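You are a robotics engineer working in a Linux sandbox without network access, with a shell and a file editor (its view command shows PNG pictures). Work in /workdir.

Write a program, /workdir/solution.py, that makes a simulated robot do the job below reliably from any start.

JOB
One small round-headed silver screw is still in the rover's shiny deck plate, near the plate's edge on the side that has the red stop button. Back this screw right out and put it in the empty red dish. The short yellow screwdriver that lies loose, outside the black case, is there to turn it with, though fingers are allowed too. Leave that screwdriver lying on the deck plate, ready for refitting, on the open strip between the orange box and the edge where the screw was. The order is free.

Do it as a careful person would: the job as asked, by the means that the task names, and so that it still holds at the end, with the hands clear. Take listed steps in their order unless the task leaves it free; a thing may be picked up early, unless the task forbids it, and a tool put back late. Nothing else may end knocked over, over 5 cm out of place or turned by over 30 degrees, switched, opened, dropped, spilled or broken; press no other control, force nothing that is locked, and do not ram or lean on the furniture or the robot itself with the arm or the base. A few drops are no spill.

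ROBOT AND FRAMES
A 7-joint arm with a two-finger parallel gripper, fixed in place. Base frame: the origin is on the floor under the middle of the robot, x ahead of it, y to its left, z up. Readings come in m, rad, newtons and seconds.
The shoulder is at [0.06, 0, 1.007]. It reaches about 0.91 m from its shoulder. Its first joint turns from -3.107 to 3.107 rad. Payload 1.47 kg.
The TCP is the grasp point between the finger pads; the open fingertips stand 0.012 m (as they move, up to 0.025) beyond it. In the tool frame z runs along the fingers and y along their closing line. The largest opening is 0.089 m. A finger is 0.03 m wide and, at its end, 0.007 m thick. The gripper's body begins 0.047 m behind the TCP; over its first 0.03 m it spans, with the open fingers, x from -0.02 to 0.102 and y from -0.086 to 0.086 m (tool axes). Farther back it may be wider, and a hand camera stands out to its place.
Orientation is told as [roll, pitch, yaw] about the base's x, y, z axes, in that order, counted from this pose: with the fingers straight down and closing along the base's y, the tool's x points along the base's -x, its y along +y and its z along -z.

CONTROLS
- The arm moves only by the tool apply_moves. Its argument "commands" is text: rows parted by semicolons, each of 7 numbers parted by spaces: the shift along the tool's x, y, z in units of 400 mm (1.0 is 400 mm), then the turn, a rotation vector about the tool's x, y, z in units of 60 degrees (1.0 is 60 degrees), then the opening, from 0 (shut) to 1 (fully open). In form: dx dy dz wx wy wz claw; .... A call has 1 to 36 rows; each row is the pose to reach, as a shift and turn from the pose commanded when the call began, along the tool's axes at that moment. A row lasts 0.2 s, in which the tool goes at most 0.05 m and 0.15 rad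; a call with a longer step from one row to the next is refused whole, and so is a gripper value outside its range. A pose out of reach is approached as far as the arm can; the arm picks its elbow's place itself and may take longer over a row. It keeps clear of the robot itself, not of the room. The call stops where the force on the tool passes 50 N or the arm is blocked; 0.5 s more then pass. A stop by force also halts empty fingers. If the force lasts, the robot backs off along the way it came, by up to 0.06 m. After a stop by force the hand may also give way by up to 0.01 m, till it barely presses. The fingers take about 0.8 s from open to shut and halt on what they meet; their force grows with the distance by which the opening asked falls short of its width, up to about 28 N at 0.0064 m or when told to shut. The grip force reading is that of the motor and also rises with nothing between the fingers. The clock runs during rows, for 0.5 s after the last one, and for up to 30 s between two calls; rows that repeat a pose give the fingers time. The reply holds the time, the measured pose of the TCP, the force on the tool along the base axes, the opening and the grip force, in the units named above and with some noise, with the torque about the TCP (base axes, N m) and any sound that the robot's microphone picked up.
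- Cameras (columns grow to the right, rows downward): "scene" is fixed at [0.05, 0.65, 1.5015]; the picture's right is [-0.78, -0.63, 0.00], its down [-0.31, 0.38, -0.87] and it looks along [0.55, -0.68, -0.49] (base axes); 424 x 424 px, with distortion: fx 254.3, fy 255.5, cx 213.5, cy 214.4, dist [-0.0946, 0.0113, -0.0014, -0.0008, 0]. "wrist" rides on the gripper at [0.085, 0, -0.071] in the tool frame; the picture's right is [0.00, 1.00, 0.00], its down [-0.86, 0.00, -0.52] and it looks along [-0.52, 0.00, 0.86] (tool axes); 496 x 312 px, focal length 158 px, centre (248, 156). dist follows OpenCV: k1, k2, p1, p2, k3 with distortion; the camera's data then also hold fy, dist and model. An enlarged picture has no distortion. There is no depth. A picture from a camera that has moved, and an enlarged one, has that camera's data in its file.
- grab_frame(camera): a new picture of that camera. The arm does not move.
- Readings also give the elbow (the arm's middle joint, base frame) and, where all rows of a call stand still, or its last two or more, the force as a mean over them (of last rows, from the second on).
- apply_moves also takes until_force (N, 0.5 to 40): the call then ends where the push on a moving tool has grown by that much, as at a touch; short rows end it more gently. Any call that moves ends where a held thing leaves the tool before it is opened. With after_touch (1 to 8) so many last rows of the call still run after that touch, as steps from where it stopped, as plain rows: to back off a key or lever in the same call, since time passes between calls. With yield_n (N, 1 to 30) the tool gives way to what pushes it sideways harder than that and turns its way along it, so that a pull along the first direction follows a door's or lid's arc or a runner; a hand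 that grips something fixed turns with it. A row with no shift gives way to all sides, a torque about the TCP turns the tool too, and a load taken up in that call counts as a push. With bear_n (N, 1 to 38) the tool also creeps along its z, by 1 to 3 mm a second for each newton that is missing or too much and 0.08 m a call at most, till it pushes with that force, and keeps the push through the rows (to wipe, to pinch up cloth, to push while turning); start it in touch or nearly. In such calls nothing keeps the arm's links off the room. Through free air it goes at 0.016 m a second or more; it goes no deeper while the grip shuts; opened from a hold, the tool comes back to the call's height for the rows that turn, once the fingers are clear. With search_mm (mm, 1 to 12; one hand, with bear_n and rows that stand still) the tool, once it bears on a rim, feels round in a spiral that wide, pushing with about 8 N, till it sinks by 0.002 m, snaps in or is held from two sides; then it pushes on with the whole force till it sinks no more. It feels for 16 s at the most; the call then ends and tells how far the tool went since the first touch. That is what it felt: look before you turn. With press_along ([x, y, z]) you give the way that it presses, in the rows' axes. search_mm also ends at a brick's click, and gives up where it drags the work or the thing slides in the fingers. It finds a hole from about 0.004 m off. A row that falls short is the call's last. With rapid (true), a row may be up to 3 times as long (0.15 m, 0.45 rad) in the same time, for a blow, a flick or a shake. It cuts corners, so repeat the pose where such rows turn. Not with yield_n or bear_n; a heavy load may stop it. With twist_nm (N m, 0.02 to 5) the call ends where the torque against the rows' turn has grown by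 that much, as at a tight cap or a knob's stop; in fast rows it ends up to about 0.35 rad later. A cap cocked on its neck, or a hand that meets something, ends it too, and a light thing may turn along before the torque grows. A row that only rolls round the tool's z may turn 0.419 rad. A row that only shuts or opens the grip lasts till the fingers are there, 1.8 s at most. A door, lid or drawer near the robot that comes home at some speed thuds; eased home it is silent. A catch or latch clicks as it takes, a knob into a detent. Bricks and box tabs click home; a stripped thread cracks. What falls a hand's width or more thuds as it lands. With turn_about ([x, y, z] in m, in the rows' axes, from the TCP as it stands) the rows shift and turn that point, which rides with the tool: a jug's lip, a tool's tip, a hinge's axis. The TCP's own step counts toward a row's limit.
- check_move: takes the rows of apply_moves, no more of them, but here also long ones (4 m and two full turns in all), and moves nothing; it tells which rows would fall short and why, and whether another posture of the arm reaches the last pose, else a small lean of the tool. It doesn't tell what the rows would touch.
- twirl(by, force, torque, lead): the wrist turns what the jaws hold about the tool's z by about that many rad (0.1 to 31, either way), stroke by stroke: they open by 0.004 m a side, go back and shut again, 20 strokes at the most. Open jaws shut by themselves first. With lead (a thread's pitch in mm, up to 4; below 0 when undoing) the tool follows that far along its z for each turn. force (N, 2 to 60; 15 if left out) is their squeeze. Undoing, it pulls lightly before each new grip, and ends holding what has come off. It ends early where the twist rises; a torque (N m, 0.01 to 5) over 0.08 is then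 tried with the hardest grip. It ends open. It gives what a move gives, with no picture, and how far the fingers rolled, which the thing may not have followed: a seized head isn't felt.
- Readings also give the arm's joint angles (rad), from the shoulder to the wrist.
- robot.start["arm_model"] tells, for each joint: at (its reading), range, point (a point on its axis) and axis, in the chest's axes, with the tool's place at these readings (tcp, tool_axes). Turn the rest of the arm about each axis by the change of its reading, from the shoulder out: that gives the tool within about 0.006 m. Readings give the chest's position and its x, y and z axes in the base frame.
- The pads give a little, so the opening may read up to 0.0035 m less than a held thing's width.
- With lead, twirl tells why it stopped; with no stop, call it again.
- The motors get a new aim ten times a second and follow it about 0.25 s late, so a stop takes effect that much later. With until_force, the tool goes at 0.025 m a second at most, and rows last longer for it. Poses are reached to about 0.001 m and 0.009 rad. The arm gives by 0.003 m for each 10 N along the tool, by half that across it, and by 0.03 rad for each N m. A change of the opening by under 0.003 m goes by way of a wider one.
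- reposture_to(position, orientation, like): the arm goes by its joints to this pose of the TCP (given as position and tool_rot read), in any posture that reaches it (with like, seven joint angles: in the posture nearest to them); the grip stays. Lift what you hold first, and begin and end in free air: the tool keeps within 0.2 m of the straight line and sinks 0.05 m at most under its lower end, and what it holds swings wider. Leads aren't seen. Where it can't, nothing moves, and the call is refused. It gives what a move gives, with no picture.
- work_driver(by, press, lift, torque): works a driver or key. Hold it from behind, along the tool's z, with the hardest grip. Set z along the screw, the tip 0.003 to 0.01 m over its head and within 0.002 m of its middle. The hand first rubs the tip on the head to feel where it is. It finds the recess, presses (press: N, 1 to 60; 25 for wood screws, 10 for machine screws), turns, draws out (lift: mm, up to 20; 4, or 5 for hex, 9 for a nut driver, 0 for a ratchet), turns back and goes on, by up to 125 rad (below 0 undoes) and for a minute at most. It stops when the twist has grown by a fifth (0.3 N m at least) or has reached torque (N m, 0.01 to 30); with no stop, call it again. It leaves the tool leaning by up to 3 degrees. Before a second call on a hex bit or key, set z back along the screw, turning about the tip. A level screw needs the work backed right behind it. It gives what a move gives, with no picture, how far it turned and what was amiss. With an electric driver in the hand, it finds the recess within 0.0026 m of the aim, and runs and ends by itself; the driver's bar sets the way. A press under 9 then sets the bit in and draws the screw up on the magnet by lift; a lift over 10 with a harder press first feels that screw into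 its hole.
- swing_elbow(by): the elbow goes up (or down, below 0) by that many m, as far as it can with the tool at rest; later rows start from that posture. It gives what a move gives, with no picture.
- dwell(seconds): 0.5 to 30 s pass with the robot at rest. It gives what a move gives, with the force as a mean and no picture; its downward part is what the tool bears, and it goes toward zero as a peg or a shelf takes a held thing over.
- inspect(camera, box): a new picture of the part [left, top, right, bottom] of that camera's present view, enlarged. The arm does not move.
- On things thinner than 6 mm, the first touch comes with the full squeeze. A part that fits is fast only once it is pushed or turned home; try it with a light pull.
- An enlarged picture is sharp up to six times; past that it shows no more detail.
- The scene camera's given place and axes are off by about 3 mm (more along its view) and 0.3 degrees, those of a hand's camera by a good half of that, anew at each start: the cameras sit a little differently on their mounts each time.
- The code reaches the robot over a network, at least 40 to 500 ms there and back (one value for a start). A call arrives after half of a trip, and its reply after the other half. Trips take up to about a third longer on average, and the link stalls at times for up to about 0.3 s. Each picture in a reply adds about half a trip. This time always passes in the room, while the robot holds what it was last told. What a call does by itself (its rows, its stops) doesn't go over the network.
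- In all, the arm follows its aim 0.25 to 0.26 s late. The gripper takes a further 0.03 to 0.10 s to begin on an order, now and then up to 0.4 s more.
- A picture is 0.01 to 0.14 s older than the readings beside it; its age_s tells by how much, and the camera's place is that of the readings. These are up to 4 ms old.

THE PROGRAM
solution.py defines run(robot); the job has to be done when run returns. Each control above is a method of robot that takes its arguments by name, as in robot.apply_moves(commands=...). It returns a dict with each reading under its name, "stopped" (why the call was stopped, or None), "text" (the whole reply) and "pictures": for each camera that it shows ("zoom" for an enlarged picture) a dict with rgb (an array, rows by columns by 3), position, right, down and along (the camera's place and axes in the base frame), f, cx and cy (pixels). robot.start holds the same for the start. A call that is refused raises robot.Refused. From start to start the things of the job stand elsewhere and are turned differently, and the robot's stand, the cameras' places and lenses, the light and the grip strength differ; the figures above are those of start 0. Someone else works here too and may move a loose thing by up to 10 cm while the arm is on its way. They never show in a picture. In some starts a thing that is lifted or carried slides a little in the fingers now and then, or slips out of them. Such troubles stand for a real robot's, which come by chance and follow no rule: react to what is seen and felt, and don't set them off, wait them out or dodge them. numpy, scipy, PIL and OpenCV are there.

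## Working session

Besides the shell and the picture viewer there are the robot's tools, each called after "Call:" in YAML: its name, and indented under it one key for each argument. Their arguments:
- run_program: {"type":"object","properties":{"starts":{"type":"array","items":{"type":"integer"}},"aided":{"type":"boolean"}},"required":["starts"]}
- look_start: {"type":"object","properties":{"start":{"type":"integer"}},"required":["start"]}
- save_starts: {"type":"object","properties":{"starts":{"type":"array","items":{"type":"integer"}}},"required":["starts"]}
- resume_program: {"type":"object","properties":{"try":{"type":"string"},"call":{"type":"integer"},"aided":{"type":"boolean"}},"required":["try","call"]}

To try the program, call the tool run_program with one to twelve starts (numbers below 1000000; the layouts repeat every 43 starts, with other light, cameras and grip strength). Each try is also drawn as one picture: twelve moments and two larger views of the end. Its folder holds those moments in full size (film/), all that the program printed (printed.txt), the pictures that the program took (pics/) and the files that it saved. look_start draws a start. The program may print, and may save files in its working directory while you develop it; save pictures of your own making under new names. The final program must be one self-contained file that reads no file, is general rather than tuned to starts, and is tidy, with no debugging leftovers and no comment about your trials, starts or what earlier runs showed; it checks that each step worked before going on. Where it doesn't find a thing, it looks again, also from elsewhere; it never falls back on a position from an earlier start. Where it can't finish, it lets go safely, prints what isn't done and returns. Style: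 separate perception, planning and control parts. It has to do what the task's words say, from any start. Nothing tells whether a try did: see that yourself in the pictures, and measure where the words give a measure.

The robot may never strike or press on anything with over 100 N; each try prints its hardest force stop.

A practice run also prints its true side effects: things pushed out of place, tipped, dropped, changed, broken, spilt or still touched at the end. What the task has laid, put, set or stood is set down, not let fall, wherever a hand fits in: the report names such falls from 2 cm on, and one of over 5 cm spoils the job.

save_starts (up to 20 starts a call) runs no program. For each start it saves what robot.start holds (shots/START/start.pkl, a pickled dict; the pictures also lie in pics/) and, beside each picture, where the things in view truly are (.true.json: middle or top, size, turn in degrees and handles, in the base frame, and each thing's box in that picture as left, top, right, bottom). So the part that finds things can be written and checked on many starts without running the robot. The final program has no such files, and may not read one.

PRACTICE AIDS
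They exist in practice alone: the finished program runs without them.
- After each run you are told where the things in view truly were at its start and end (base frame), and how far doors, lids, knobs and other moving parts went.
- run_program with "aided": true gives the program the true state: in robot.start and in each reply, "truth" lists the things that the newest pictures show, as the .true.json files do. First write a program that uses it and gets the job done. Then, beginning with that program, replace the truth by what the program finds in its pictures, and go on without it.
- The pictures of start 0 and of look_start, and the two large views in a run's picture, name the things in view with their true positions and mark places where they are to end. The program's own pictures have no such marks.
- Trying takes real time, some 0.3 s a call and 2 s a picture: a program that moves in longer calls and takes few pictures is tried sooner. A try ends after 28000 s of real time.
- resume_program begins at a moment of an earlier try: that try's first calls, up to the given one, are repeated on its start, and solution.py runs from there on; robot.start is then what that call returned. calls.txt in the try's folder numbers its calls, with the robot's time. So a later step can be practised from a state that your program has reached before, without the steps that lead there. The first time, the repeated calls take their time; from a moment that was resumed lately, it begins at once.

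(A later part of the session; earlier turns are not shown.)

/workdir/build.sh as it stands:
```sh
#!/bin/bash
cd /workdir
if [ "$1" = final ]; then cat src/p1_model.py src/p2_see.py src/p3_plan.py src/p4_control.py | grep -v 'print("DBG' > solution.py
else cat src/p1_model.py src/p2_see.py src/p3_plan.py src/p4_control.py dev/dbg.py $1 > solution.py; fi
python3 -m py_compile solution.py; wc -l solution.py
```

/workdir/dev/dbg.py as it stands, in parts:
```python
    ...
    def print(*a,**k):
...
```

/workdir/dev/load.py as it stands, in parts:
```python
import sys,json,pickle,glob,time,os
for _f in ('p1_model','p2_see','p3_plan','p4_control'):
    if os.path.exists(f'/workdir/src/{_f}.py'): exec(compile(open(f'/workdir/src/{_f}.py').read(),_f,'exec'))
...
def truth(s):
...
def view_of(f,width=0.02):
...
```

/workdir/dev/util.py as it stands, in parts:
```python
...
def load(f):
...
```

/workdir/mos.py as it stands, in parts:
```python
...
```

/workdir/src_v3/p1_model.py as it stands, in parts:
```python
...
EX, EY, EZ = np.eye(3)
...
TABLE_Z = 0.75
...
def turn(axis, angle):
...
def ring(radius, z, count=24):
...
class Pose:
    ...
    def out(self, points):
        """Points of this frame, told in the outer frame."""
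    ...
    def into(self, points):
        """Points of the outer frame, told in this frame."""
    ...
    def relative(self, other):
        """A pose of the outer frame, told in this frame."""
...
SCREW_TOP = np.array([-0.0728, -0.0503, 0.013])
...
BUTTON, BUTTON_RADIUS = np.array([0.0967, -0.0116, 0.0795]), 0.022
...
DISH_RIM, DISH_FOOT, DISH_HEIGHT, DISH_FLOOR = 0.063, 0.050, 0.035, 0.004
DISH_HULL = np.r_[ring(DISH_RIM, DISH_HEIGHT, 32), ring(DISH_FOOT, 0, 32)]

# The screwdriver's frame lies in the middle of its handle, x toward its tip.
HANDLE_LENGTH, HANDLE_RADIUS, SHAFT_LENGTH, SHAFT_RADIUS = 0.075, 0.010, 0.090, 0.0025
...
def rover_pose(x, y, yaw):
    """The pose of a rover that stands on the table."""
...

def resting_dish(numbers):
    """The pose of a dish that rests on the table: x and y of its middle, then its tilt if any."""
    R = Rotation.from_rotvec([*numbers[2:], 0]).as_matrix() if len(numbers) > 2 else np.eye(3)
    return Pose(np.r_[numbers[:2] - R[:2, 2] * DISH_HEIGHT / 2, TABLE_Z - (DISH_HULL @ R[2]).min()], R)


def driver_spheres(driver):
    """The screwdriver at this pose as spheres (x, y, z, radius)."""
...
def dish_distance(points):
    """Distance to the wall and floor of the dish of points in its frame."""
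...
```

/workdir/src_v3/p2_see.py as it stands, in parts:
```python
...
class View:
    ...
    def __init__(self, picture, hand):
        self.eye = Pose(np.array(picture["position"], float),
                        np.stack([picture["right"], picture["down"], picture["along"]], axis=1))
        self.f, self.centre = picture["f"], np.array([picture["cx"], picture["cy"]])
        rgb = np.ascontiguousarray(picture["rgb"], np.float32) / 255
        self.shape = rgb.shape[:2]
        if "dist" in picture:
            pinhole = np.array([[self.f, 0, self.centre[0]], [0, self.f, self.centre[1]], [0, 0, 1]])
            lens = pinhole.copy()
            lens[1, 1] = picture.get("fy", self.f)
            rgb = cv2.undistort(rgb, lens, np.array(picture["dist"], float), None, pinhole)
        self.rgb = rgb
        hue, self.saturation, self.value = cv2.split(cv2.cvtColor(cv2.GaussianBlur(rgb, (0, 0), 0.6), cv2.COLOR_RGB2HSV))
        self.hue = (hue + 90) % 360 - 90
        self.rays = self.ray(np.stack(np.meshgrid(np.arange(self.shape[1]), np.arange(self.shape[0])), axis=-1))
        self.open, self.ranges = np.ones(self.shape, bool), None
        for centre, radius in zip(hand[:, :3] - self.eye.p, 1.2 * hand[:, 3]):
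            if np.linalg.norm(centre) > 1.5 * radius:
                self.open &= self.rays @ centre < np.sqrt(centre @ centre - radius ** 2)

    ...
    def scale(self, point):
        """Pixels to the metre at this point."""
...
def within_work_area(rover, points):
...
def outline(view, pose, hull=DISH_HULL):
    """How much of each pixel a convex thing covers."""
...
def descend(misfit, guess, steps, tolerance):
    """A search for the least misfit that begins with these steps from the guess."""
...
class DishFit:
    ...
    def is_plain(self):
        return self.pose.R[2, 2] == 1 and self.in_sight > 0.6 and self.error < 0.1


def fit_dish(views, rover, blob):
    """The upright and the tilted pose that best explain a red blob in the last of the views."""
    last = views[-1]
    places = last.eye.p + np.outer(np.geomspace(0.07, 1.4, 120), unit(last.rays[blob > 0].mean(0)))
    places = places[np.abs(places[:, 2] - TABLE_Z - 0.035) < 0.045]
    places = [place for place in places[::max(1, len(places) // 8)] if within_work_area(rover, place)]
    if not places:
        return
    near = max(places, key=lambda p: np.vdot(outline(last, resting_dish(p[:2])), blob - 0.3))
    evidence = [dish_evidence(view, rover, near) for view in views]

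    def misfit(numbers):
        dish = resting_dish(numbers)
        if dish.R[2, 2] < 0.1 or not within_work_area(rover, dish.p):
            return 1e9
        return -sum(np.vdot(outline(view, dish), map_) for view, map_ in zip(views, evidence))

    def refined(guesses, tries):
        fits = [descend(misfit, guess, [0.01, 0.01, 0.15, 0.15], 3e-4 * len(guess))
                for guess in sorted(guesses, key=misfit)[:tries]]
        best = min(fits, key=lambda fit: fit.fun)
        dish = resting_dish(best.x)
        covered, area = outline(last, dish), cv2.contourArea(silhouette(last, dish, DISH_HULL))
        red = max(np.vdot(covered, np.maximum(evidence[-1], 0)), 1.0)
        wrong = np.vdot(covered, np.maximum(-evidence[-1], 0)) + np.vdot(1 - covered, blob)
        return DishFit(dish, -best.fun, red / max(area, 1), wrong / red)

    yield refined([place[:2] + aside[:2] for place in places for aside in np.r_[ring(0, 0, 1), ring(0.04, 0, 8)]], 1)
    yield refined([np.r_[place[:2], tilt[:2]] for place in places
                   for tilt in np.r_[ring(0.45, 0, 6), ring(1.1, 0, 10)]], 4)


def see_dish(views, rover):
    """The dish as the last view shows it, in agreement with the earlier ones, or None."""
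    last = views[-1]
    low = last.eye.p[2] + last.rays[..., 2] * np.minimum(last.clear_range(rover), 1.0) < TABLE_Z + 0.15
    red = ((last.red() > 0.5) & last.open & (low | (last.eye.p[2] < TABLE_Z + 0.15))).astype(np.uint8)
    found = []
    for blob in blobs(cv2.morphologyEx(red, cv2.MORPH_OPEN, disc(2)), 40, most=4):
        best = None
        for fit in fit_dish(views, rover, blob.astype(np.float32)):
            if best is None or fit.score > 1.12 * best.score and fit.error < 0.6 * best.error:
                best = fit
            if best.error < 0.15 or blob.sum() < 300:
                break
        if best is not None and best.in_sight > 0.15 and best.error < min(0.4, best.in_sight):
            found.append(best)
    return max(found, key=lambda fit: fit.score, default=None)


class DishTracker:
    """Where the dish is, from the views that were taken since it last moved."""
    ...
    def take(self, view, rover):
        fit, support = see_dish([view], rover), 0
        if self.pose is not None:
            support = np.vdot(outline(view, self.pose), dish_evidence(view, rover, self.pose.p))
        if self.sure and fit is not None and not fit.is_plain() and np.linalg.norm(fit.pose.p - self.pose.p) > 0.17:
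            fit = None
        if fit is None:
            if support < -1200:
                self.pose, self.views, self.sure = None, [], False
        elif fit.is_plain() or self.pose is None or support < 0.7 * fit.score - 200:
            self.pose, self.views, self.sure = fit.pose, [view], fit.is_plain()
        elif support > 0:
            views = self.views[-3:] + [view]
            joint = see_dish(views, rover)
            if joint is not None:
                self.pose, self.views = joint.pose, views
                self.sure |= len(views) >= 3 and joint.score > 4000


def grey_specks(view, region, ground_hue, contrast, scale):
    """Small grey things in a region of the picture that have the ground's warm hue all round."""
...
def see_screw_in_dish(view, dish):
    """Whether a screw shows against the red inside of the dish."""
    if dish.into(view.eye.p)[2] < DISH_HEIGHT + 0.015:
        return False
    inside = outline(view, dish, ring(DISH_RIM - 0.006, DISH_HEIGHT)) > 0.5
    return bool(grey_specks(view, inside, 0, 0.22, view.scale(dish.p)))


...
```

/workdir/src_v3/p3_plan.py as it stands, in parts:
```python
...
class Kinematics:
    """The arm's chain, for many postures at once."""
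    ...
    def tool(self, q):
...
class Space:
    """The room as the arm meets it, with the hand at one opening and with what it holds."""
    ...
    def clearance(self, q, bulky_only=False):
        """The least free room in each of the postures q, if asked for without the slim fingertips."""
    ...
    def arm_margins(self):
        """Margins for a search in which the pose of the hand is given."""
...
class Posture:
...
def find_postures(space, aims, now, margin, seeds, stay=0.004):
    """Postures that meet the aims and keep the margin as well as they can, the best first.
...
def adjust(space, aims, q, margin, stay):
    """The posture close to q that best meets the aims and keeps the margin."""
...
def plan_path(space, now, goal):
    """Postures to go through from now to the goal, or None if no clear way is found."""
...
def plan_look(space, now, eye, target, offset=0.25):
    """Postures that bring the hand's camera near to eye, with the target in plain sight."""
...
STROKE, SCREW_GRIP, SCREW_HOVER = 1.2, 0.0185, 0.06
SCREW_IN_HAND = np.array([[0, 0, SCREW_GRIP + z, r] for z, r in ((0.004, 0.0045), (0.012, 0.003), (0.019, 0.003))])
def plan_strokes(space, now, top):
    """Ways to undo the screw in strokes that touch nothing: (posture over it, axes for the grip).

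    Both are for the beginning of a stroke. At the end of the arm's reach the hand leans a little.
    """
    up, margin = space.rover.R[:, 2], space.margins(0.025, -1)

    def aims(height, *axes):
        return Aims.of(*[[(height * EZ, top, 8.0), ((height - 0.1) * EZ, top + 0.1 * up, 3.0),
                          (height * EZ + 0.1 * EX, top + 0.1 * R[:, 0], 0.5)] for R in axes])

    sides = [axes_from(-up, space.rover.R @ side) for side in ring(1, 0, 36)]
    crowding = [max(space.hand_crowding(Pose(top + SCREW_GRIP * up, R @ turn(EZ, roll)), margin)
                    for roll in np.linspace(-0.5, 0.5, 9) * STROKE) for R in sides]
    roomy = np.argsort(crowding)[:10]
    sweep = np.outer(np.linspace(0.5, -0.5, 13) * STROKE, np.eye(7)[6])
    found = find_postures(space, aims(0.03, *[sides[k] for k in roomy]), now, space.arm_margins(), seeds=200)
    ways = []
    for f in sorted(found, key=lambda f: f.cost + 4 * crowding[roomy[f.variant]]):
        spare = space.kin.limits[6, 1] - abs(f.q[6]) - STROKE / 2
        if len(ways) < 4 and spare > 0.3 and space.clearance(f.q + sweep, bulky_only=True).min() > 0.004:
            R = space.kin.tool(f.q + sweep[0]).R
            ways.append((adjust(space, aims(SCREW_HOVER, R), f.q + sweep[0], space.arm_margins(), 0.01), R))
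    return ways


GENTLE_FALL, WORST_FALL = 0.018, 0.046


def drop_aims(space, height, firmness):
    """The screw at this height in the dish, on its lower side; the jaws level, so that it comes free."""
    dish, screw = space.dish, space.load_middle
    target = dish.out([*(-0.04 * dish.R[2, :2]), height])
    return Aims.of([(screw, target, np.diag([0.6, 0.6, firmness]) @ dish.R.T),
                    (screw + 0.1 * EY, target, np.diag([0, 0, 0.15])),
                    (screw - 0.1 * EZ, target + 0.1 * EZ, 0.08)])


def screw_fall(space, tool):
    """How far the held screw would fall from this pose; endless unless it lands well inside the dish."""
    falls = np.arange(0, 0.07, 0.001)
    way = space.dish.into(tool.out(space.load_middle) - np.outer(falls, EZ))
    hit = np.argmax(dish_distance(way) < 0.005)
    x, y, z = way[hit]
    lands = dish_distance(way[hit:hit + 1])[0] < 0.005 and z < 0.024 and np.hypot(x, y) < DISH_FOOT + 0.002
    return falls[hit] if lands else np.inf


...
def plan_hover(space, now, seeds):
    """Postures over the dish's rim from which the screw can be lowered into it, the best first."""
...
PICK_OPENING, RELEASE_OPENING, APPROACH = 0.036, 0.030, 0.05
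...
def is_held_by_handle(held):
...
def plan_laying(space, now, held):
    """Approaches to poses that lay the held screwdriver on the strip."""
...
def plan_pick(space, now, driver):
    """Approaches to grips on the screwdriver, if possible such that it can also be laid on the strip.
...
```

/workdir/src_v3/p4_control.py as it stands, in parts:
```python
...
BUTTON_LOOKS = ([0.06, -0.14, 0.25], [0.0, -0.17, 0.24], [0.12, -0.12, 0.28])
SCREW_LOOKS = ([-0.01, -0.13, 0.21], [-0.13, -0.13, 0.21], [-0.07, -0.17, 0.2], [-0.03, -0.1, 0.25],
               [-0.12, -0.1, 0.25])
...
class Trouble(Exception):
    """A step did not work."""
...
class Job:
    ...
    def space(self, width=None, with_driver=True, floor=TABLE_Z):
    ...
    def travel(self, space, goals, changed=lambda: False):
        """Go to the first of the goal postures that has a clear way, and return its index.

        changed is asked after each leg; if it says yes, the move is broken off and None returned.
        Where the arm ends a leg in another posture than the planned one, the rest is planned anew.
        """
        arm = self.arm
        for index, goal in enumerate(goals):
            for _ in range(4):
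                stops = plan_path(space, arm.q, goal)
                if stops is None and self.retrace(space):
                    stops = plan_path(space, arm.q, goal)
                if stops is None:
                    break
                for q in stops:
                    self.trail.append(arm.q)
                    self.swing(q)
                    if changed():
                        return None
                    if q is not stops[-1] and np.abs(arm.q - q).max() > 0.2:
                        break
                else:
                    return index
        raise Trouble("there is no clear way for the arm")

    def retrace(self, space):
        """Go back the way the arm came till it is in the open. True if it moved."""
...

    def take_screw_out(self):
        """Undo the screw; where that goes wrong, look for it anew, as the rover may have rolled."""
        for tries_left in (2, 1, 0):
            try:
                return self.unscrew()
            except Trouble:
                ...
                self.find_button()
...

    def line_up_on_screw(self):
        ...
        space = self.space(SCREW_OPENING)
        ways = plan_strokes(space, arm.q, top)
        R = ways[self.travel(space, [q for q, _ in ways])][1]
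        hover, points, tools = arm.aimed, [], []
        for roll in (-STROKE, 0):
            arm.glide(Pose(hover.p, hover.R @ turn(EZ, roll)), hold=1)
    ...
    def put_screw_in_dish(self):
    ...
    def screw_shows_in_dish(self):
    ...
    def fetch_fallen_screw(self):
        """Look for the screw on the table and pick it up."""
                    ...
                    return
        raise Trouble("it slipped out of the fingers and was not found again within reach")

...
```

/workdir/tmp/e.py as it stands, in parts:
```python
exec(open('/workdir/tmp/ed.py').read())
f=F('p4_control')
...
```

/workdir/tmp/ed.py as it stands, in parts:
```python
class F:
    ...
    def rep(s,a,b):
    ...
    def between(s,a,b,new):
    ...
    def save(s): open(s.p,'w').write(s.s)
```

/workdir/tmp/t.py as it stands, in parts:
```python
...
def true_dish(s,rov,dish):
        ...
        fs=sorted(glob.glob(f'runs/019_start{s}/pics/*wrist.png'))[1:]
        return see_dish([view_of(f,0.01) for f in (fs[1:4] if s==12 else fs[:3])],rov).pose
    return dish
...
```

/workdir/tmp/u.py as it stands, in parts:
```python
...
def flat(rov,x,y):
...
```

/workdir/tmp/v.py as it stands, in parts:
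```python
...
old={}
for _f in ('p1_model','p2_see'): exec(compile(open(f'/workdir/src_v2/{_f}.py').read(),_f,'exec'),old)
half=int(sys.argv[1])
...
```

```bash
cd /workdir && cat tmp/ed.py && cat > tmp/e1.py <<'E'
exec(open('/workdir/tmp/ed.py').read())
f=F('p1_model')
f.rep('''def resting_dish(numbers):
    """The pose of a dish that rests on the table: x and y of its middle, then its tilt if any."""
    R = Rotation.from_rotvec([*numbers[2:], 0]).as_matrix() if len(numbers) > 2 else np.eye(3)
    return Pose(np.r_[numbers[:2] - R[:2, 2] * DISH_HEIGHT / 2, TABLE_Z - (DISH_HULL @ R[2]).min()], R)
''','''def resting_dish(numbers, flat=UPRIGHT):
    """The pose of a dish that rests on the table: x and y of its middle, then its tilt unless it lies flat."""
    R = Rotation.from_rotvec([*numbers[2:], 0]).as_matrix() if len(numbers) > 2 else flat
    return Pose(np.r_[numbers[:2] - R[:2, 2] * DISH_HEIGHT / 2, TABLE_Z - (DISH_HULL @ R[2]).min()], R)


def is_upturned(dish):
    return dish is not None and dish.R[2, 2] < 0
''')
f.rep('''DISH_HULL = np.r_[ring(DISH_RIM, DISH_HEIGHT, 32), ring(DISH_FOOT, 0, 32)]
''','''DISH_HULL = np.r_[ring(DISH_RIM, DISH_HEIGHT, 32), ring(DISH_FOOT, 0, 32)]
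UPRIGHT, UPTURNED = np.eye(3), np.diag([1.0, -1.0, -1.0])
''')
f.save()
f=F('p2_see')
f.rep('''        hue, self.saturation, self.value = cv2.split(cv2.cvtColor(cv2.GaussianBlur(rgb, (0, 0), 0.6), cv2.COLOR_RGB2HSV))
''','''        smooth = cv2.GaussianBlur(rgb, (0, 0), 0.6)
        hue, self.saturation, self.value = cv2.split(cv2.cvtColor(smooth, cv2.COLOR_RGB2HSV))
''')
f.rep("return self.pose.R[2, 2] == 1 and","return abs(self.pose.R[2, 2]) == 1 and")
f.rep('''def fit_dish(views, rover, blob):
    """The upright and the tilted pose that best explain a red blob in the last of the views."""
''','''def fit_dish(views, rover, blob, upturned):
    """The flat and the tilted pose that best explain a red blob in the last of the views.

    The flat one is upturned or not as given, unless the views speak clearly for the other way up.
    """
''')
f.rep('''    def misfit(numbers):
        dish = resting_dish(numbers)
        if dish.R[2, 2] < 0.1 or not within_work_area(rover, dish.p):
            return 1e9
        return -sum(np.vdot(outline(view, dish), map_) for view, map_ in zip(views, evidence))

    def refined(guesses, tries):
        fits = [descend(misfit, guess, [0.01, 0.01, 0.15, 0.15], 3e-4 * len(guess))
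                for guess in sorted(guesses, key=misfit)[:tries]]
        best = min(fits, key=lambda fit: fit.fun)
        dish = resting_dish(best.x)
''','''    def refined(guesses, tries, flat=UPRIGHT):
        def misfit(numbers):
            pose = resting_dish(numbers, flat)
            if pose.R[:, 2] @ flat[:, 2] < 0.1 or not within_work_area(rover, pose.p):
                return 1e9
            return -sum(np.vdot(outline(view, pose), map_) for view, map_ in zip(views, evidence))

        fits = [descend(misfit, guess, [0.01, 0.01, 0.15, 0.15], 3e-4 * len(guess))
                for guess in sorted(guesses, key=misfit)[:tries]]
        best = min(fits, key=lambda fit: fit.fun)
        dish = resting_dish(best.x, flat)
''')
f.rep('''    yield refined([place[:2] + aside[:2] for place in places for aside in np.r_[ring(0, 0, 1), ring(0.04, 0, 8)]], 1)
''','''    usual, other = (UPTURNED, UPRIGHT) if upturned else (UPRIGHT, UPTURNED)
    middles = [place[:2] + aside[:2] for place in places for aside in np.r_[ring(0, 0, 1), ring(0.04, 0, 8)]]
    first = refined(middles, 1, usual)
    second = refined([first.pose.p[:2]], 1, other)
    yield second if second.is_plain() and second.score > 1.03 * first.score + 100 else first
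''')
f.rep('def see_dish(views, rover):','def see_dish(views, rover, upturned):')
f.rep('fit_dish(views, rover, blob.astype(np.float32))','fit_dish(views, rover, blob.astype(np.float32), upturned)')
f.rep('see_dish([view], rover), 0','see_dish([view], rover, is_upturned(self.pose)), 0')
f.rep('joint = see_dish(views, rover)','joint = see_dish(views, rover, is_upturned(self.pose))')
f.rep('''    """Whether a screw shows against the red inside of the dish."""
    if dish.into(view.eye.p)[2] < DISH_HEIGHT + 0.015:
        return False
    inside = outline(view, dish, ring(DISH_RIM - 0.006, DISH_HEIGHT)) > 0.5
    return bool(grey_specks(view, inside, 0, 0.22, view.scale(dish.p)))
''','''    """Whether a screw shows against the red inside of the dish, or on its foot if it is upturned."""
    eye_height = dish.into(view.eye.p)[2]
    if is_upturned(dish):
        upper_side, eye_above = ring(DISH_FOOT, 0), -eye_height
    else:
        upper_side, eye_above = ring(DISH_RIM - 0.006, DISH_HEIGHT), eye_height - DISH_HEIGHT
    inside = outline(view, dish, upper_side) > 0.5
    return eye_above > 0.015 and bool(grey_specks(view, inside, 0, 0.22, view.scale(dish.p)))
''')
f.save()
f=F('p3_plan')
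f.between('''    roomy = np.argsort(crowding)[:10]''','''GENTLE_FALL, WORST_FALL''','''    sweep = np.outer(np.linspace(0.5, -0.5, 13) * STROKE, np.eye(7)[6])
    ways = []
    for roomy in np.split(np.argsort(crowding), [10, 22])[:2]:
        found = find_postures(space, aims(0.03, *[sides[k] for k in roomy]), now, space.arm_margins(), seeds=200)
        awkward = [f.cost + 4 * crowding[roomy[f.variant]] + 0.1 * (space.kin.tool(f.q).R[:, 1] @ up) ** 2
                   for f in found]
        for q in (found[k].q for k in np.argsort(awkward)):
            spare = space.kin.limits[6, 1] - abs(q[6]) - STROKE / 2
            if len(ways) < 4 and spare > 0.3 and space.clearance(q + sweep, bulky_only=True).min() > 0.004:
                R = space.kin.tool(q + sweep[0]).R
                ways.append((adjust(space, aims(SCREW_HOVER, R), q + sweep[0], space.arm_margins(), 0.01), R))
        if ways:
            break
    return ways


''')
f.rep('''    """The screw at this height in the dish, on its lower side; the jaws level, so that it comes free."""
    dish, screw = space.dish, space.load_middle
    target = dish.out([*(-0.04 * dish.R[2, :2]), height])
''','''    """The screw at this height in the dish, on its lower side; the jaws level, so that it comes free.

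    If the dish is upturned, the screw is as far over its foot as it would be over its floor.
    """
    dish, screw = space.dish, space.load_middle
    target = dish.out([*(-0.04 * dish.R[2, :2]), DISH_FLOOR - height if is_upturned(dish) else height])
''')
f.rep('''    lands = dish_distance(way[hit:hit + 1])[0] < 0.005 and z < 0.024 and np.hypot(x, y) < DISH_FOOT + 0.002
''','''    radius = DISH_FOOT + (-0.018 if is_upturned(space.dish) else 0.002)
    lands = dish_distance(way[hit:hit + 1])[0] < 0.005 and z < 0.024 and np.hypot(x, y) < radius
''')
f.save()
E
python3 tmp/e1.py; grep -n "GENTLE_FALL, WORST" src/p3_plan.py; sed -n 408,445p src/p3_plan.py
```

```text
class F:
    def __init__(s,p): s.p='/workdir/src/'+p+'.py'; s.s=open(s.p).read()
    def rep(s,a,b):
        assert s.s.count(a)==1,(s.s.count(a),a); s.s=s.s.replace(a,b)
    def between(s,a,b,new):
        i=s.s.index(a); j=s.s.index(b,i) if b else len(s.s); s.s=s.s[:i]+new+s.s[j:]
    def save(s): open(s.p,'w').write(s.s)
436:GENTLE_FALL, WORST_FALL = 0.018, 0.046

    Both are for the beginning of a stroke. At the end of the arm's reach the hand leans a little.
    """
    up, margin = space.rover.R[:, 2], space.margins(0.025, -1)

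    def aims(height, *axes):
        return Aims.of(*[[(height * EZ, top, 8.0), ((height - 0.1) * EZ, top + 0.1 * up, 3.0),
                          (height * EZ + 0.1 * EX, top + 0.1 * R[:, 0], 0.5)] for R in axes])

    sides = [axes_from(-up, space.rover.R @ side) for side in ring(1, 0, 36)]
    crowding = [max(space.hand_crowding(Pose(top + SCREW_GRIP * up, R @ turn(EZ, roll)), margin)
                    for roll in np.linspace(-0.5, 0.5, 9) * STROKE) for R in sides]
    sweep = np.outer(np.linspace(0.5, -0.5, 13) * STROKE, np.eye(7)[6])
    ways = []
    for roomy in np.split(np.argsort(crowding), [10, 22])[:2]:
        found = find_postures(space, aims(0.03, *[sides[k] for k in roomy]), now, space.arm_margins(), seeds=200)
        awkward = [f.cost + 4 * crowding[roomy[f.variant]] + 0.1 * (space.kin.tool(f.q).R[:, 1] @ up) ** 2
                   for f in found]
        for q in (found[k].q for k in np.argsort(awkward)):
            spare = space.kin.limits[6, 1] - abs(q[6]) - STROKE / 2
            if len(ways) < 4 and spare > 0.3 and space.clearance(q + sweep, bulky_only=True).min() > 0.004:
                R = space.kin.tool(q + sweep[0]).R
                ways.append((adjust(space, aims(SCREW_HOVER, R), q + sweep[0], space.arm_margins(), 0.01), R))
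        if ways:
            break
    return ways


GENTLE_FALL, WORST_FALL = 0.018, 0.046


def drop_aims(space, height, firmness):
    """The screw at this height in the dish, on its lower side; the jaws level, so that it comes free.

    If the dish is upturned, the screw is as far over its foot as it would be over its floor.
    """
    dish, screw = space.dish, space.load_middle
    target = dish.out([*(-0.04 * dish.R[2, :2]), DISH_FLOOR - height if is_upturned(dish) else height])
```

```bash
cd /workdir && cat > tmp/e2.py <<'E'
exec(open('/workdir/tmp/ed.py').read())
f=F('p4_control')
f.between('''        for _ in range(4):
            try:
                self.put_screw_in_dish()''','''    def take_screw_out''','''        for _ in range(4):
            try:
                self.put_screw_in_dish()
                within_rim = not is_upturned(self.dish.pose)
            except Slip:
                within_rim = False
            seen = self.screw_shows_in_dish()
            if seen or within_rim:
                break
            self.fetch_fallen_screw()
        else:
            raise Trouble("it kept falling")
        if is_upturned(self.dish.pose):
            raise Trouble("it has been set on top of it, as the dish lies upside down and is not to be turned")
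        if not seen:
            print("The screw was released inside the dish, but the camera cannot see it there.")

''')
f.rep("it slipped out of the fingers and was not found again within reach","it fell and was not found again within reach")
f.rep('''        ways = plan_strokes(space, arm.q, top)
''','''        ways = plan_strokes(space, arm.q, top)
        if not ways:
            raise Trouble("the hand cannot reach the screw")
''')
f.save()
E
python3 tmp/e2.py; sed -i 's/see_dish(\[view_of(f,0.01) for f in (fs\[1:4\] if s==12 else fs\[:3\])\],rov)/see_dish([view_of(f,0.01) for f in (fs[1:4] if s==12 else fs[:3])],rov,False)/; s/^    return dish$/    return resting_dish(dish.p[:2],UPTURNED) if s in (22,24) else dish/' tmp/t.py
OMP_NUM_THREADS=1 timeout 500 python3 tmp/t.py 21 22 24 12 0
cat > tmp/up2.py <<'E'
exec(open('/workdir/dev/load.py').read())
for run in sys.argv[1:]:
    s=int(run.split('start')[1])%43
    st,rov,dish,drv=truth(s); T=DishTracker(); out=[]
    for f in sorted(glob.glob(f'runs/{run}/pics/*wrist.png'))[:16]:
        T.take(view_of(f,0.01),rov)
        out.append('-' if T.pose is None else '%.1f%s/%.0f'%(T.pose.R[2,2],'!'*int(T.sure),1e3*np.linalg.norm((T.pose.p-dish.p)[:2])))
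    print(run,' '.join(out),flush=True)
E
(OMP_NUM_THREADS=1 timeout 500 python3 tmp/up2.py 028_start22 028_start24 028_start20 028_start23 028_start25 028_start21 & OMP_NUM_THREADS=1 timeout 500 python3 tmp/up2.py 027_start45 027_start54 026_start44 026_start53 026_start46 027_start57 027_start100; wait)
```

```text
21 stroke 4 legs 2 len 1.0 room -0.003/-0.003 t 4.3
   dish 5 [ 1.44  0.46 -0.17  1.86 -0.25  0.9  -0.87] legs 4 len 1.6 room 0.024/0.027 off 0.000 fall 0.010 pitch 78 camup -0.19 jaw 0.07 t 7.7
   pick 4 z in drv [ 0.  0. -1.] x 1.0 [0.022] legs 4 len 1.9 room 0.023/0.023 t 6.4
   lay 3 z [ 0.    0.28 -0.96] handle [ 0.01  -0.024  0.01 ] [0.0245] legs 5 len 2.9 room 0.019/0.023 t 4.3
22 stroke 4 legs 2 len 1.4 room 0.012/0.012 t 1.3
   dish 6 [-0.25  0.63  0.65  2.34 -2.61  1.41 -1.27] legs 6 len 2.4 room 0.012/0.012 off 0.005 fall 0.015 pitch 20 camup -0.68 jaw -0.65 t 13.3
   pick 4 z in drv [-0.26  0.   -0.97] x 1.0 [0.048] legs 4 len 2.0 room 0.025/0.025 t 5.3
   lay 4 z [ 0.26  0.27 -0.93] handle [ 0.01  -0.024  0.01 ] [0.0192] legs 5 len 2.5 room 0.012/0.024 t 3.4
24 stroke 4 legs 4 len 4.1 room 0.011/0.011 t 2.3
   dish 6 [-1.43  0.41  0.94  2.3  -2.72  0.45 -0.8 ] legs 6 len 2.8 room 0.012/0.012 off 0.002 fall 0.009 pitch 37 camup -0.79 jaw -0.13 t 11.5
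   pick 4 z in drv [ 0.  0. -1.] x 1.0 [0.041] legs 3 len 1.7 room 0.018/0.018 t 5.1
   lay 4 z [ 0.    0.14 -0.99] handle [ 0.01  -0.024  0.01 ] [0.0189] legs 4 len 1.4 room 0.017/0.028 t 3.4
12 stroke 3 legs 2 len 0.9 room 0.020/0.020 t 1.2
   DISH FAILED 0
   pick 4 z in drv [ 0.    0.16 -0.99] x 1.0 [0.0348] legs 5 len 1.9 room 0.015/0.015 t 4.9
   lay 4 z [ 0.    0.12 -0.99] handle [ 0.01  -0.024  0.01 ] [0.0181] legs 4 len 1.8 room 0.017/0.029 t 3.0
0 stroke 4 legs 3 len 1.8 room 0.014/0.014 t 1.6
   dish 6 [ 2.52 -0.59 -2.28  2.26 -2.11  1.14 -0.37] legs 5 len 2.3 room 0.015/0.015 off 0.011 fall 0.018 pitch 41 camup -0.72 jaw 0.22 t 11.2
   pick 4 z in drv [-0.26 -0.   -0.97] x 1.0 [0.0233] legs 5 len 3.0 room 0.021/0.024 t 5.1
   lay 4 z [ 0.26  0.27 -0.93] handle [ 0.01  -0.024  0.01 ] [0.0192] legs 5 len 2.5 room 0.013/0.024 t 3.4
028_start22 1.0!/14 1.0!/16 1.0!/11 -1.0!/4 -1.0!/4 -1.0!/3 -1.0!/4 -1.0!/4 -1.0!/4 -1.0!/3 -1.0!/2 -1.0!/2 -1.0!/2 -1.0!/2 -1.0!/2 -1.0!/2
027_start45 - 1.0!/4 1.0!/7 1.0!/7 1.0!/8 1.0!/7 1.0!/6 1.0!/11 1.0!/15 1.0!/15 1.0!/14 1.0!/5 1.0!/7 1.0!/12 1.0!/18 1.0!/22
028_start24 1.0/15 -1.0!/1 -1.0!/3 -1.0!/2 -1.0!/2 -1.0!/2 -1.0!/2 -1.0!/5 -1.0!/5 -1.0!/5 -1.0!/3 -1.0!/3 -1.0!/2 -1.0!/2 -1.0!/2 -1.0!/2
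027_start54 - 1.0/1 1.0/3 1.0/3 1.0!/2 1.0!/2 1.0!/2 1.0!/2 1.0!/3 1.0!/2 1.0!/2 1.0!/2 1.0!/2 1.0!/2 1.0!/2 1.0!/2
026_start44 1.0!/7 1.0!/4 1.0!/3 1.0!/3 1.0!/3 1.0!/2 1.0!/2 1.0!/2 1.0!/2 1.0!/2 1.0!/2 1.0!/2 1.0!/4 1.0!/4 1.0!/3
028_start20 1.0!/10 1.0!/3 1.0!/3 1.0!/3 1.0!/3 1.0!/4 1.0!/4 1.0!/4 1.0!/4 1.0!/4 1.0!/2 1.0!/5 1.0!/5 1.0!/5 1.0!/1
028_start23 1.0!/5 1.0!/2 1.0!/3 1.0!/0 1.0!/1 1.0!/1 1.0!/1 1.0!/0 1.0!/3 1.0!/3 1.0!/3 1.0!/3 1.0!/3 1.0!/3 1.0!/3 1.0!/3
026_start53 - 1.0/7 1.0!/8 1.0!/8 1.0!/2 1.0!/2 1.0!/2 1.0!/1 1.0!/1 1.0!/1 1.0!/1 1.0!/1 1.0!/3 1.0!/1 1.0!/1 1.0!/1
028_start25 1.0!/6 1.0!/3 1.0!/4 1.0!/3 1.0!/3 1.0!/3 1.0!/3 1.0!/3 1.0!/3 1.0!/3 1.0!/5 1.0!/3
028_start21 1.0!/1 1.0!/1 1.0!/1 1.0!/3 1.0!/3 1.0!/3 1.0!/1 1.0!/2 1.0!/3 1.0!/3 1.0!/2 1.0!/3 1.0!/3 1.0!/2
026_start46 0.1/380 1.0!/10 1.0!/10 1.0!/8 1.0!/8 1.0!/1 1.0!/2 1.0!/2 1.0!/1 1.0!/1 1.0!/1 1.0!/2 1.0!/2 1.0!/1 1.0!/1 1.0!/1
027_start57 - 0.1/10 0.4/23 0.4/23 0.4!/21 0.3!/18 0.3!/18 0.3!/18 0.3!/18 1.0!/26 1.0!/24 1.0!/25 1.0!/25 1.0!/25 1.0!/25 1.0!/25
027_start100 0.3/23 0.4/21 0.4/21 0.4!/22 0.4!/22 0.4!/21 0.4!/20 0.4!/20 0.4!/19 1.0!/23 1.0!/23 0.3/20 0.3/20 0.3/20 0.3/20 0.3/20
```

```bash
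cd /workdir && ./build.sh
```

```text
1981 solution.py
```

Call:
run_program:
  starts: [21,22,24,64]
  aided: true

```text
start 21: the program ran to its end; ended at 195 s after 118 calls; force stops 0; side effects: none; picture: runs/034_start21/film.png
truly, at the start (base frame, m): red parts dish middle [0.267, 0.504, 0.767], turned -3.0 degrees; short cross screwdriver middle [0.262, 0.382, 0.76], turned 17.0 degrees; rover deck top [0.269, 0.716, 1.068], turned 0.0 degrees
truly, at the end (base frame, m): deck screw middle [0.241, 0.515, 0.765], turned 100.0 degrees; red parts dish middle [0.267, 0.504, 0.767], turned -3.0 degrees; short cross screwdriver middle [0.236, 0.696, 1.078], turned 180.0 degrees; rover deck top [0.268, 0.716, 1.068], turned 0.0 degrees; helix antenna middle [0.217, 0.745, 1.324], turned 0.0 degrees; red stop button middle [0.37, 0.702, 1.138], slid to 0.0 (shut 0.0, open 0.006); camera wing knob middle [0.128, 0.831, 1.236], turned to -0.0 degrees (shut -90.0, open 0.0); black cable loop middle [0.235, 0.872, 1.184], slid to -0.0 (shut 0.0, open 0.018); camera head middle [0.08, 0.871, 1.228], turned to -0.0 degrees (shut 0.0, open 50.0); orange box lid middle [0.315, 0.888, 1.187], turned to 5.8 degrees (shut 6.0, open 118.0); battery pack middle [0.325, 0.9, 1.108], turned 0.0 degrees; rover middle [0.249, 0.823, 1.053], turned 0.0 degrees; helix antenna middle [0.207, 1.02, 1.337], turned 0.0 degrees; front port wheel middle [-0.021, 0.519, 0.878], turned to 2.6 degrees (shut 0.0, open 360.0)
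truly, parts that move: red stop button slides from 0 (shut) to 6 (open) mm: 0 at the start, 0 to 0 on the way, 0 at the end; camera wing knob turns from -90 (shut) to 0 (open) degrees: -0 at the start, -0 to -0 on the way, -0 at the end; black cable loop slides from 0 (shut) to 18 (open) mm: -0 at the start, -0 to -0 on the way, -0 at the end; camera head turns from 0 (shut) to 50 (open) degrees: -0 at the start, -0 to -0 on the way, -0 at the end; front port wheel turns from 0 (shut) to 360 (open) degrees: 2.3 at the start, 2.3 to 2.6 on the way, 2.6 at the end; orange box lid turns from 6 (shut) to 118 (open) degrees: 5.8 at the start, 5.8 to 5.8 on the way, 5.8 at the end; rear port wheel turns from 0 (shut) to 360 (open) degrees: -4.7 at the start, -4.7 to -4.4 on the way, -4.4 at the end; battery isolator knob turns from 0 (shut) to 90 (open) degrees: 90 at the start, 90 to 90 on the way, 90 at the end
trouble: it was moved

start 22: the program ran to its end; ended at 211 s after 125 calls; force stops 0; side effects: none; picture: runs/034_start22/film.png
truly, at the start (base frame, m): red parts dish middle [0.665, 0.107, 0.767], turned 179.0 degrees; short cross screwdriver middle [0.35, 0.162, 0.76], turned -90.0 degrees; rover deck top [0.667, 0.079, 1.068], turned -90.0 degrees
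truly, at the end (base frame, m): deck screw middle [0.656, 0.09, 0.789], turned -88.0 degrees; red parts dish middle [0.665, 0.107, 0.767], turned 179.0 degrees; short cross screwdriver middle [0.645, 0.113, 1.078], turned 90.0 degrees; rover deck top [0.667, 0.08, 1.067], turned -90.0 degrees; helix antenna middle [0.696, 0.131, 1.324], turned -90.0 degrees; camera wing knob middle [0.782, 0.22, 1.236], turned to -0.0 degrees (shut -90.0, open 0.0); red stop button middle [0.652, -0.022, 1.138], slid to 0.0 (shut 0.0, open 0.006); camera head middle [0.822, 0.268, 1.228], turned to -0.0 degrees (shut 0.0, open 50.0); black cable loop middle [0.822, 0.113, 1.184], slid to -0.0 (shut 0.0, open 0.018); rover middle [0.774, 0.099, 1.053], turned -90.0 degrees; orange box lid middle [0.838, 0.033, 1.187], turned to 5.8 degrees (shut 6.0, open 118.0); battery pack middle [0.85, 0.023, 1.107], turned -90.0 degrees; front port wheel middle [0.469, 0.369, 0.878], turned to 2.6 degrees (shut 0.0, open 360.0); computer mouse middle [0.757, 0.213, 0.769], turned -106.0 degrees; rear port wheel middle [0.419, -0.098, 0.878], turned to -2.6 degrees (shut 0.0, open 360.0)
truly, parts that move: red stop button slides from 0 (shut) to 6 (open) mm: 0 at the start, 0 to 0 on the way, 0 at the end; orange box lid turns from 6 (shut) to 118 (open) degrees: 5.8 at the start, 5.8 to 5.8 on the way, 5.8 at the end; black cable loop slides from 0 (shut) to 18 (open) mm: -0 at the start, -0 to -0 on the way, -0 at the end; camera wing knob turns from -90 (shut) to 0 (open) degrees: -0 at the start, -0 to -0 on the way, -0 at the end; camera head turns from 0 (shut) to 50 (open) degrees: -0 at the start, -0 to -0 on the way, -0 at the end; rear port wheel turns from 0 (shut) to 360 (open) degrees: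 -2.9 at the start, -2.9 to -2.6 on the way, -2.6 at the end; battery isolator knob turns from 0 (shut) to 90 (open) degrees: 90 at the start, 90 to 90 on the way, 90 at the end; front port wheel turns from 0 (shut) to 360 (open) degrees: 2.2 at the start, 2.2 to 2.6 on the way, 2.6 at the end
trouble: it has been set on top of it, as the dish lies upside down and is not to be turned
Not done: the screw is not in the dish (it has been set on top of it, as the dish lies upside down and is not to be turned).
trouble: it was moved

start 24: the program ran to its end; ended at 242 s after 112 calls; force stops 0; side effects: none; picture: runs/034_start24/film.png
truly, at the start (base frame, m): red parts dish middle [0.582, -0.25, 0.767], turned 28.0 degrees; short cross screwdriver middle [0.452, -0.064, 0.76], turned 50.0 degrees; rover deck top [0.563, -0.38, 1.068], turned -135.0 degrees; helix antenna middle [0.62, -0.364, 1.324], turned -135.0 degrees; red stop button middle [0.48, -0.442, 1.138], slid to 0.0 (shut 0.0, open 0.006)
truly, at the end (base frame, m): deck screw middle [0.586, -0.259, 0.789], turned -114.0 degrees; red parts dish middle [0.582, -0.25, 0.767], turned 28.0 degrees; short cross screwdriver middle [0.567, -0.335, 1.078], turned 45.0 degrees; rover deck top [0.563, -0.38, 1.067], turned -135.0 degrees; helix antenna middle [0.62, -0.364, 1.324], turned -135.0 degrees; red stop button middle [0.481, -0.442, 1.138], slid to 0.0 (shut 0.0, open 0.006); camera wing knob middle [0.744, -0.362, 1.236], turned to -0.0 degrees (shut -90.0, open 0.0); black cable loop middle [0.696, -0.466, 1.184], slid to -0.0 (shut 0.0, open 0.018); orange box lid middle [0.651, -0.534, 1.187], turned to 5.8 degrees (shut 6.0, open 118.0); camera head middle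 [0.806, -0.356, 1.228], turned to -0.0 degrees (shut 0.0, open 50.0); battery pack middle [0.653, -0.55, 1.107], turned -135.0 degrees; rover middle [0.653, -0.442, 1.053], turned -135.0 degrees; whip aerial middle [0.827, -0.484, 1.304], turned -135.0 degrees; helix antenna middle [0.821, -0.551, 1.337], turned -135.0 degrees; rear port wheel middle [0.262, -0.331, 0.878], turned to -2.9 degrees (shut 0.0, open 360.0); front port wheel middle [0.628, -0.036, 0.878], turned to 2.3 degrees (shut 0.0, open 360.0)
truly, parts that move: red stop button slides from 0 (shut) to 6 (open) mm: 0 at the start, 0 to 0 on the way, 0 at the end; orange box lid turns from 6 (shut) to 118 (open) degrees: 5.8 at the start, 5.8 to 5.8 on the way, 5.8 at the end; camera head turns from 0 (shut) to 50 (open) degrees: -0 at the start, -0 to -0 on the way, -0 at the end; battery isolator knob turns from 0 (shut) to 90 (open) degrees: 90 at the start, 90 to 90 on the way, 90 at the end; front port wheel turns from 0 (shut) to 360 (open) degrees: 2.1 at the start, 2.1 to 2.3 on the way, 2.3 at the end; rear port wheel turns from 0 (shut) to 360 (open) degrees: -3.2 at the start, -3.2 to -2.9 on the way, -2.9 at the end; camera wing knob turns from -90 (shut) to 0 (open) degrees: -0 at the start, -0 to -0 on the way, -0 at the end; mouse scroll wheel turns from 0 (shut) to 360 (open) degrees: 0 at the start, 0 to 0 on the way, 0 at the end
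trouble: it has been set on top of it, as the dish lies upside down and is not to be turned
Not done: the screw is not in the dish (it has been set on top of it, as the dish lies upside down and is not to be turned).

start 64: the program ran to its end; ended at 186 s after 100 calls; force stops 0; side effects: none; picture: runs/034_start64/film.png
truly, at the start (base frame, m): red parts dish middle [0.267, 0.504, 0.767], turned -3.0 degrees; short cross screwdriver middle [0.262, 0.382, 0.76], turned 17.0 degrees; rover deck top [0.269, 0.716, 1.068], turned 0.0 degrees
truly, at the end (base frame, m): deck screw middle [0.264, 0.501, 0.765], turned 31.0 degrees; red parts dish middle [0.267, 0.504, 0.767], turned -3.0 degrees; short cross screwdriver middle [0.235, 0.695, 1.078], turned 180.0 degrees; rover deck top [0.268, 0.716, 1.068], turned 0.0 degrees; helix antenna middle [0.217, 0.745, 1.324], turned 0.0 degrees; red stop button middle [0.37, 0.702, 1.138], slid to 0.0 (shut 0.0, open 0.006); camera wing knob middle [0.128, 0.831, 1.236], turned to -0.0 degrees (shut -90.0, open 0.0); black cable loop middle [0.235, 0.872, 1.184], slid to -0.0 (shut 0.0, open 0.018); camera head middle [0.08, 0.871, 1.228], turned to -0.0 degrees (shut 0.0, open 50.0); orange box lid middle [0.315, 0.888, 1.187], turned to 5.8 degrees (shut 6.0, open 118.0); battery pack middle [0.325, 0.9, 1.108], turned 0.0 degrees; rover middle [0.249, 0.823, 1.053], turned 0.0 degrees; whip aerial middle [0.155, 0.976, 1.304], turned 0.0 degrees; helix antenna middle [0.207, 1.02, 1.337], turned 0.0 degrees; front port wheel middle [-0.021, 0.519, 0.878], turned to 2.6 degrees (shut 0.0, open 360.0)
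truly, parts that move: red stop button slides from 0 (shut) to 6 (open) mm: 0 at the start, 0 to 0 on the way, 0 at the end; orange box lid turns from 6 (shut) to 118 (open) degrees: 5.8 at the start, 5.8 to 5.8 on the way, 5.8 at the end; black cable loop slides from 0 (shut) to 18 (open) mm: -0 at the start, -0 to -0 on the way, -0 at the end; camera wing knob turns from -90 (shut) to 0 (open) degrees: -0 at the start, -0 to -0 on the way, -0 at the end; rear port wheel turns from 0 (shut) to 360 (open) degrees: -4.7 at the start, -4.7 to -4.4 on the way, -4.4 at the end; camera head turns from 0 (shut) to 50 (open) degrees: -0 at the start, -0 to -0 on the way, -0 at the end; battery isolator knob turns from 0 (shut) to 90 (open) degrees: 90 at the start, 90 to 90 on the way, 90 at the end; front port wheel turns from 0 (shut) to 360 (open) degrees: 2.3 at the start, 2.3 to 2.6 on the way, 2.6 at the end
```

```bash
cd /workdir && cat > tmp/far.py <<'E'
exec(open('dev/load.py').read())
st,rov0,dish0,drv0=truth(20); kin=Kinematics(st)
rng=np.random.default_rng(int(sys.argv[1]))
for k in range(int(sys.argv[2])):
    x,y=rng.uniform(-0.35,0.22),rng.choice([-0.52,-0.56,-0.66,-0.70,-0.73,-0.76]); yaw=rng.choice([0,-45,-90,-135,180,135,90,45])
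    o=kin.points[0]-turn(EZ,np.radians(yaw))@[x,y,0]; rov=rover_pose(o[0],o[1],np.radians(yaw))
    dish=resting_dish(rov.out([rng.uniform(-0.08,0.05),rng.uniform(-0.22,-0.1),-0.3])[:2])
    p=rov.out([rng.uniform(-0.12,0.0),-0.335,-0.3]); p[2]=0.76; R=turn(EZ,rng.uniform(0,6.28)); drv=Pose(p-0.045*R[:,0],R)
    b=np.arctan2(*(rov.p-kin.points[0])[1::-1]); now=np.array([np.clip(b,-3,3),-0.3,0,1.4,0,2,0.]); t=time.time()
    out='x %.2f y %.2f yaw %d: '%(x,y,yaw)
    sp=Space(kin,rov,0.02,floor=TABLE_Z+DISH_HEIGHT)
    L=[plan_look(sp,now,rov.out(e),rov.out(tg)) for e,tg in [(BUTTON_LOOKS[0],BUTTON),(SCREW_LOOKS[0],SCREW_TOP),(SCREW_LOOKS[1],SCREW_TOP)]]
    out+='looks %s '%[len(l) for l in L]
    if L[2]: now=L[2][0]
    sp=Space(kin,rov,0.02); S=plan_strokes(sp,now,rov.out(SCREW_TOP)); q=now
    if S:
        q=S[0][0]; out+='lean %.0f path %s '%(np.degrees(np.arccos(min(1,-S[0][1][:,2]@rov.R[:,2]))),plan_path(sp,now,q) is not None)
    else: out+='NO STROKE '
    sp=Space(kin,rov,0.018,dish=dish,loose=driver_spheres(drv),held=SCREW_IN_HAND); H=plan_hover(sp,q,600)
    ok=next((h for h in H if plan_path(sp,q,h)),None); out+='dish %d %s '%(len(H),'ok' if ok is not None else 'FAIL'); h=q if ok is None else ok
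    sp=Space(kin,rov,PICK_OPENING,dish=dish); A=plan_pick(sp,h,drv)
    if A:
        b,pose=A[0]; held=pose.relative(drv); sp=Space(kin,rov,RELEASE_OPENING,dish=dish,held=driver_spheres(held)); B=plan_laying(sp,b,held)
        out+='pick handle=%s lay %s'%(is_held_by_handle(held),'ok' if any(plan_path(sp,b,c) for c,_ in B) else 'FAIL')
    else: out+='PICK FAIL'
    print(out,'t %.0f'%(time.time()-t),flush=True)
E
(OMP_NUM_THREADS=1 timeout 560 python3 tmp/far.py 1 16 > tmp/far1.txt 2>&1 & OMP_NUM_THREADS=1 timeout 560 python3 tmp/far.py 2 16 > tmp/far2.txt 2>&1; wait); sort -k4 tmp/far1.txt tmp/far2.txt
```

```text
x -0.13 y -0.52 yaw -45: looks [1, 1, 1] lean 0 path True dish 4 ok pick handle=True lay ok t 21
x -0.34 y -0.52 yaw -90: looks [1, 1, 1] lean 0 path True dish 6 ok pick handle=True lay ok t 26
x -0.20 y -0.52 yaw -90: looks [1, 1, 1] lean 0 path True dish 6 ok pick handle=True lay ok t 31
x 0.20 y -0.52 yaw 135: looks [1, 1, 1] lean 0 path True dish 1 ok pick handle=True lay ok t 12
x 0.08 y -0.52 yaw 180: looks [1, 1, 1] lean 0 path True dish 2 ok pick handle=True lay ok t 23
x 0.12 y -0.56 yaw -135: looks [1, 1, 1] lean 0 path True dish 6 ok pick handle=True lay ok t 19
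x -0.29 y -0.56 yaw -135: looks [1, 1, 2] lean 0 path True dish 6 ok pick handle=True lay ok t 25
x 0.12 y -0.56 yaw 0: looks [1, 1, 1] lean 0 path True dish 1 ok pick handle=True lay ok t 21
x -0.06 y -0.56 yaw 0: looks [1, 1, 1] lean 0 path True dish 6 ok pick handle=True lay ok t 21
x 0.12 y -0.66 yaw -135: looks [1, 1, 1] lean 1 path True dish 1 ok pick handle=True lay ok t 16
x 0.21 y -0.66 yaw -135: looks [1, 1, 1] lean 6 path True dish 6 ok pick handle=True lay ok t 21
x -0.25 y -0.66 yaw -45: looks [1, 1, 1] lean 3 path True dish 2 ok pick handle=True lay ok t 19
x -0.24 y -0.66 yaw 0: looks [1, 1, 1] lean 2 path True dish 6 ok pick handle=True lay ok t 25
x -0.23 y -0.66 yaw 45: looks [1, 1, 1] lean 2 path True dish 6 ok pick handle=True lay ok t 22
x 0.12 y -0.66 yaw 45: looks [3, 1, 1] lean 17 path False dish 4 ok pick handle=True lay ok t 60
x -0.16 y -0.66 yaw 90: looks [1, 1, 1] lean 0 path True dish 5 ok pick handle=True lay ok t 24
x -0.23 y -0.70 yaw -90: looks [1, 1, 1] lean 8 path True dish 6 ok pick handle=True lay ok t 19
x -0.29 y -0.70 yaw 0: looks [1, 1, 1] lean 11 path True dish 3 ok pick handle=True lay ok t 28
x -0.27 y -0.70 yaw 90: looks [4, 1, 1] lean 10 path True dish 6 ok pick handle=True lay ok t 29
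x 0.16 y -0.73 yaw -135: looks [1, 1, 1] lean 14 path True dish 5 ok pick handle=True lay ok t 18
x 0.04 y -0.73 yaw -45: looks [1, 1, 1] lean 9 path True dish 6 ok pick handle=True lay ok t 16
x -0.01 y -0.73 yaw -90: looks [1, 1, 1] lean 8 path True dish 6 ok pick handle=True lay ok t 23
x -0.23 y -0.73 yaw 135: looks [1, 1, 1] lean 12 path True dish 6 ok pick handle=True lay ok t 25
x -0.10 y -0.73 yaw 135: looks [1, 1, 1] lean 9 path True dish 5 ok pick handle=True lay ok t 20
x -0.33 y -0.73 yaw 180: looks [1, 1, 1] lean 18 path True dish 6 ok pick handle=True lay ok t 16
x -0.06 y -0.73 yaw 180: looks [1, 1, 1] lean 8 path True dish 6 ok pick handle=True lay ok t 23
x -0.13 y -0.73 yaw 45: looks [2, 1, 4] lean 12 path True dish 6 ok pick handle=True lay ok t 26
x -0.06 y -0.73 yaw 45: looks [2, 4, 1] lean 13 path False dish 6 ok pick handle=True lay ok t 40
x -0.19 y -0.76 yaw 0: looks [1, 1, 1] lean 16 path True dish 6 ok pick handle=True lay ok t 23
x -0.24 y -0.76 yaw 0: looks [1, 1, 1] lean 18 path True dish 6 ok pick handle=True lay ok t 47
x 0.04 y -0.76 yaw 180: looks [1, 1, 1] lean 15 path True dish 6 ok pick handle=True lay ok t 24
x -0.17 y -0.76 yaw 45: looks [1, 1, 4] lean 17 path True dish 6 ok pick handle=True lay ok t 23
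```

```bash
cd /workdir && ./build.sh final && python3 tmp/lint.py
```

```text
1912 solution.py
[(990, 'while here < len(path) - 1:'), (1490, 'while self.trail and not space.in_the_open(self.arm.q[None])[0]:')]
```

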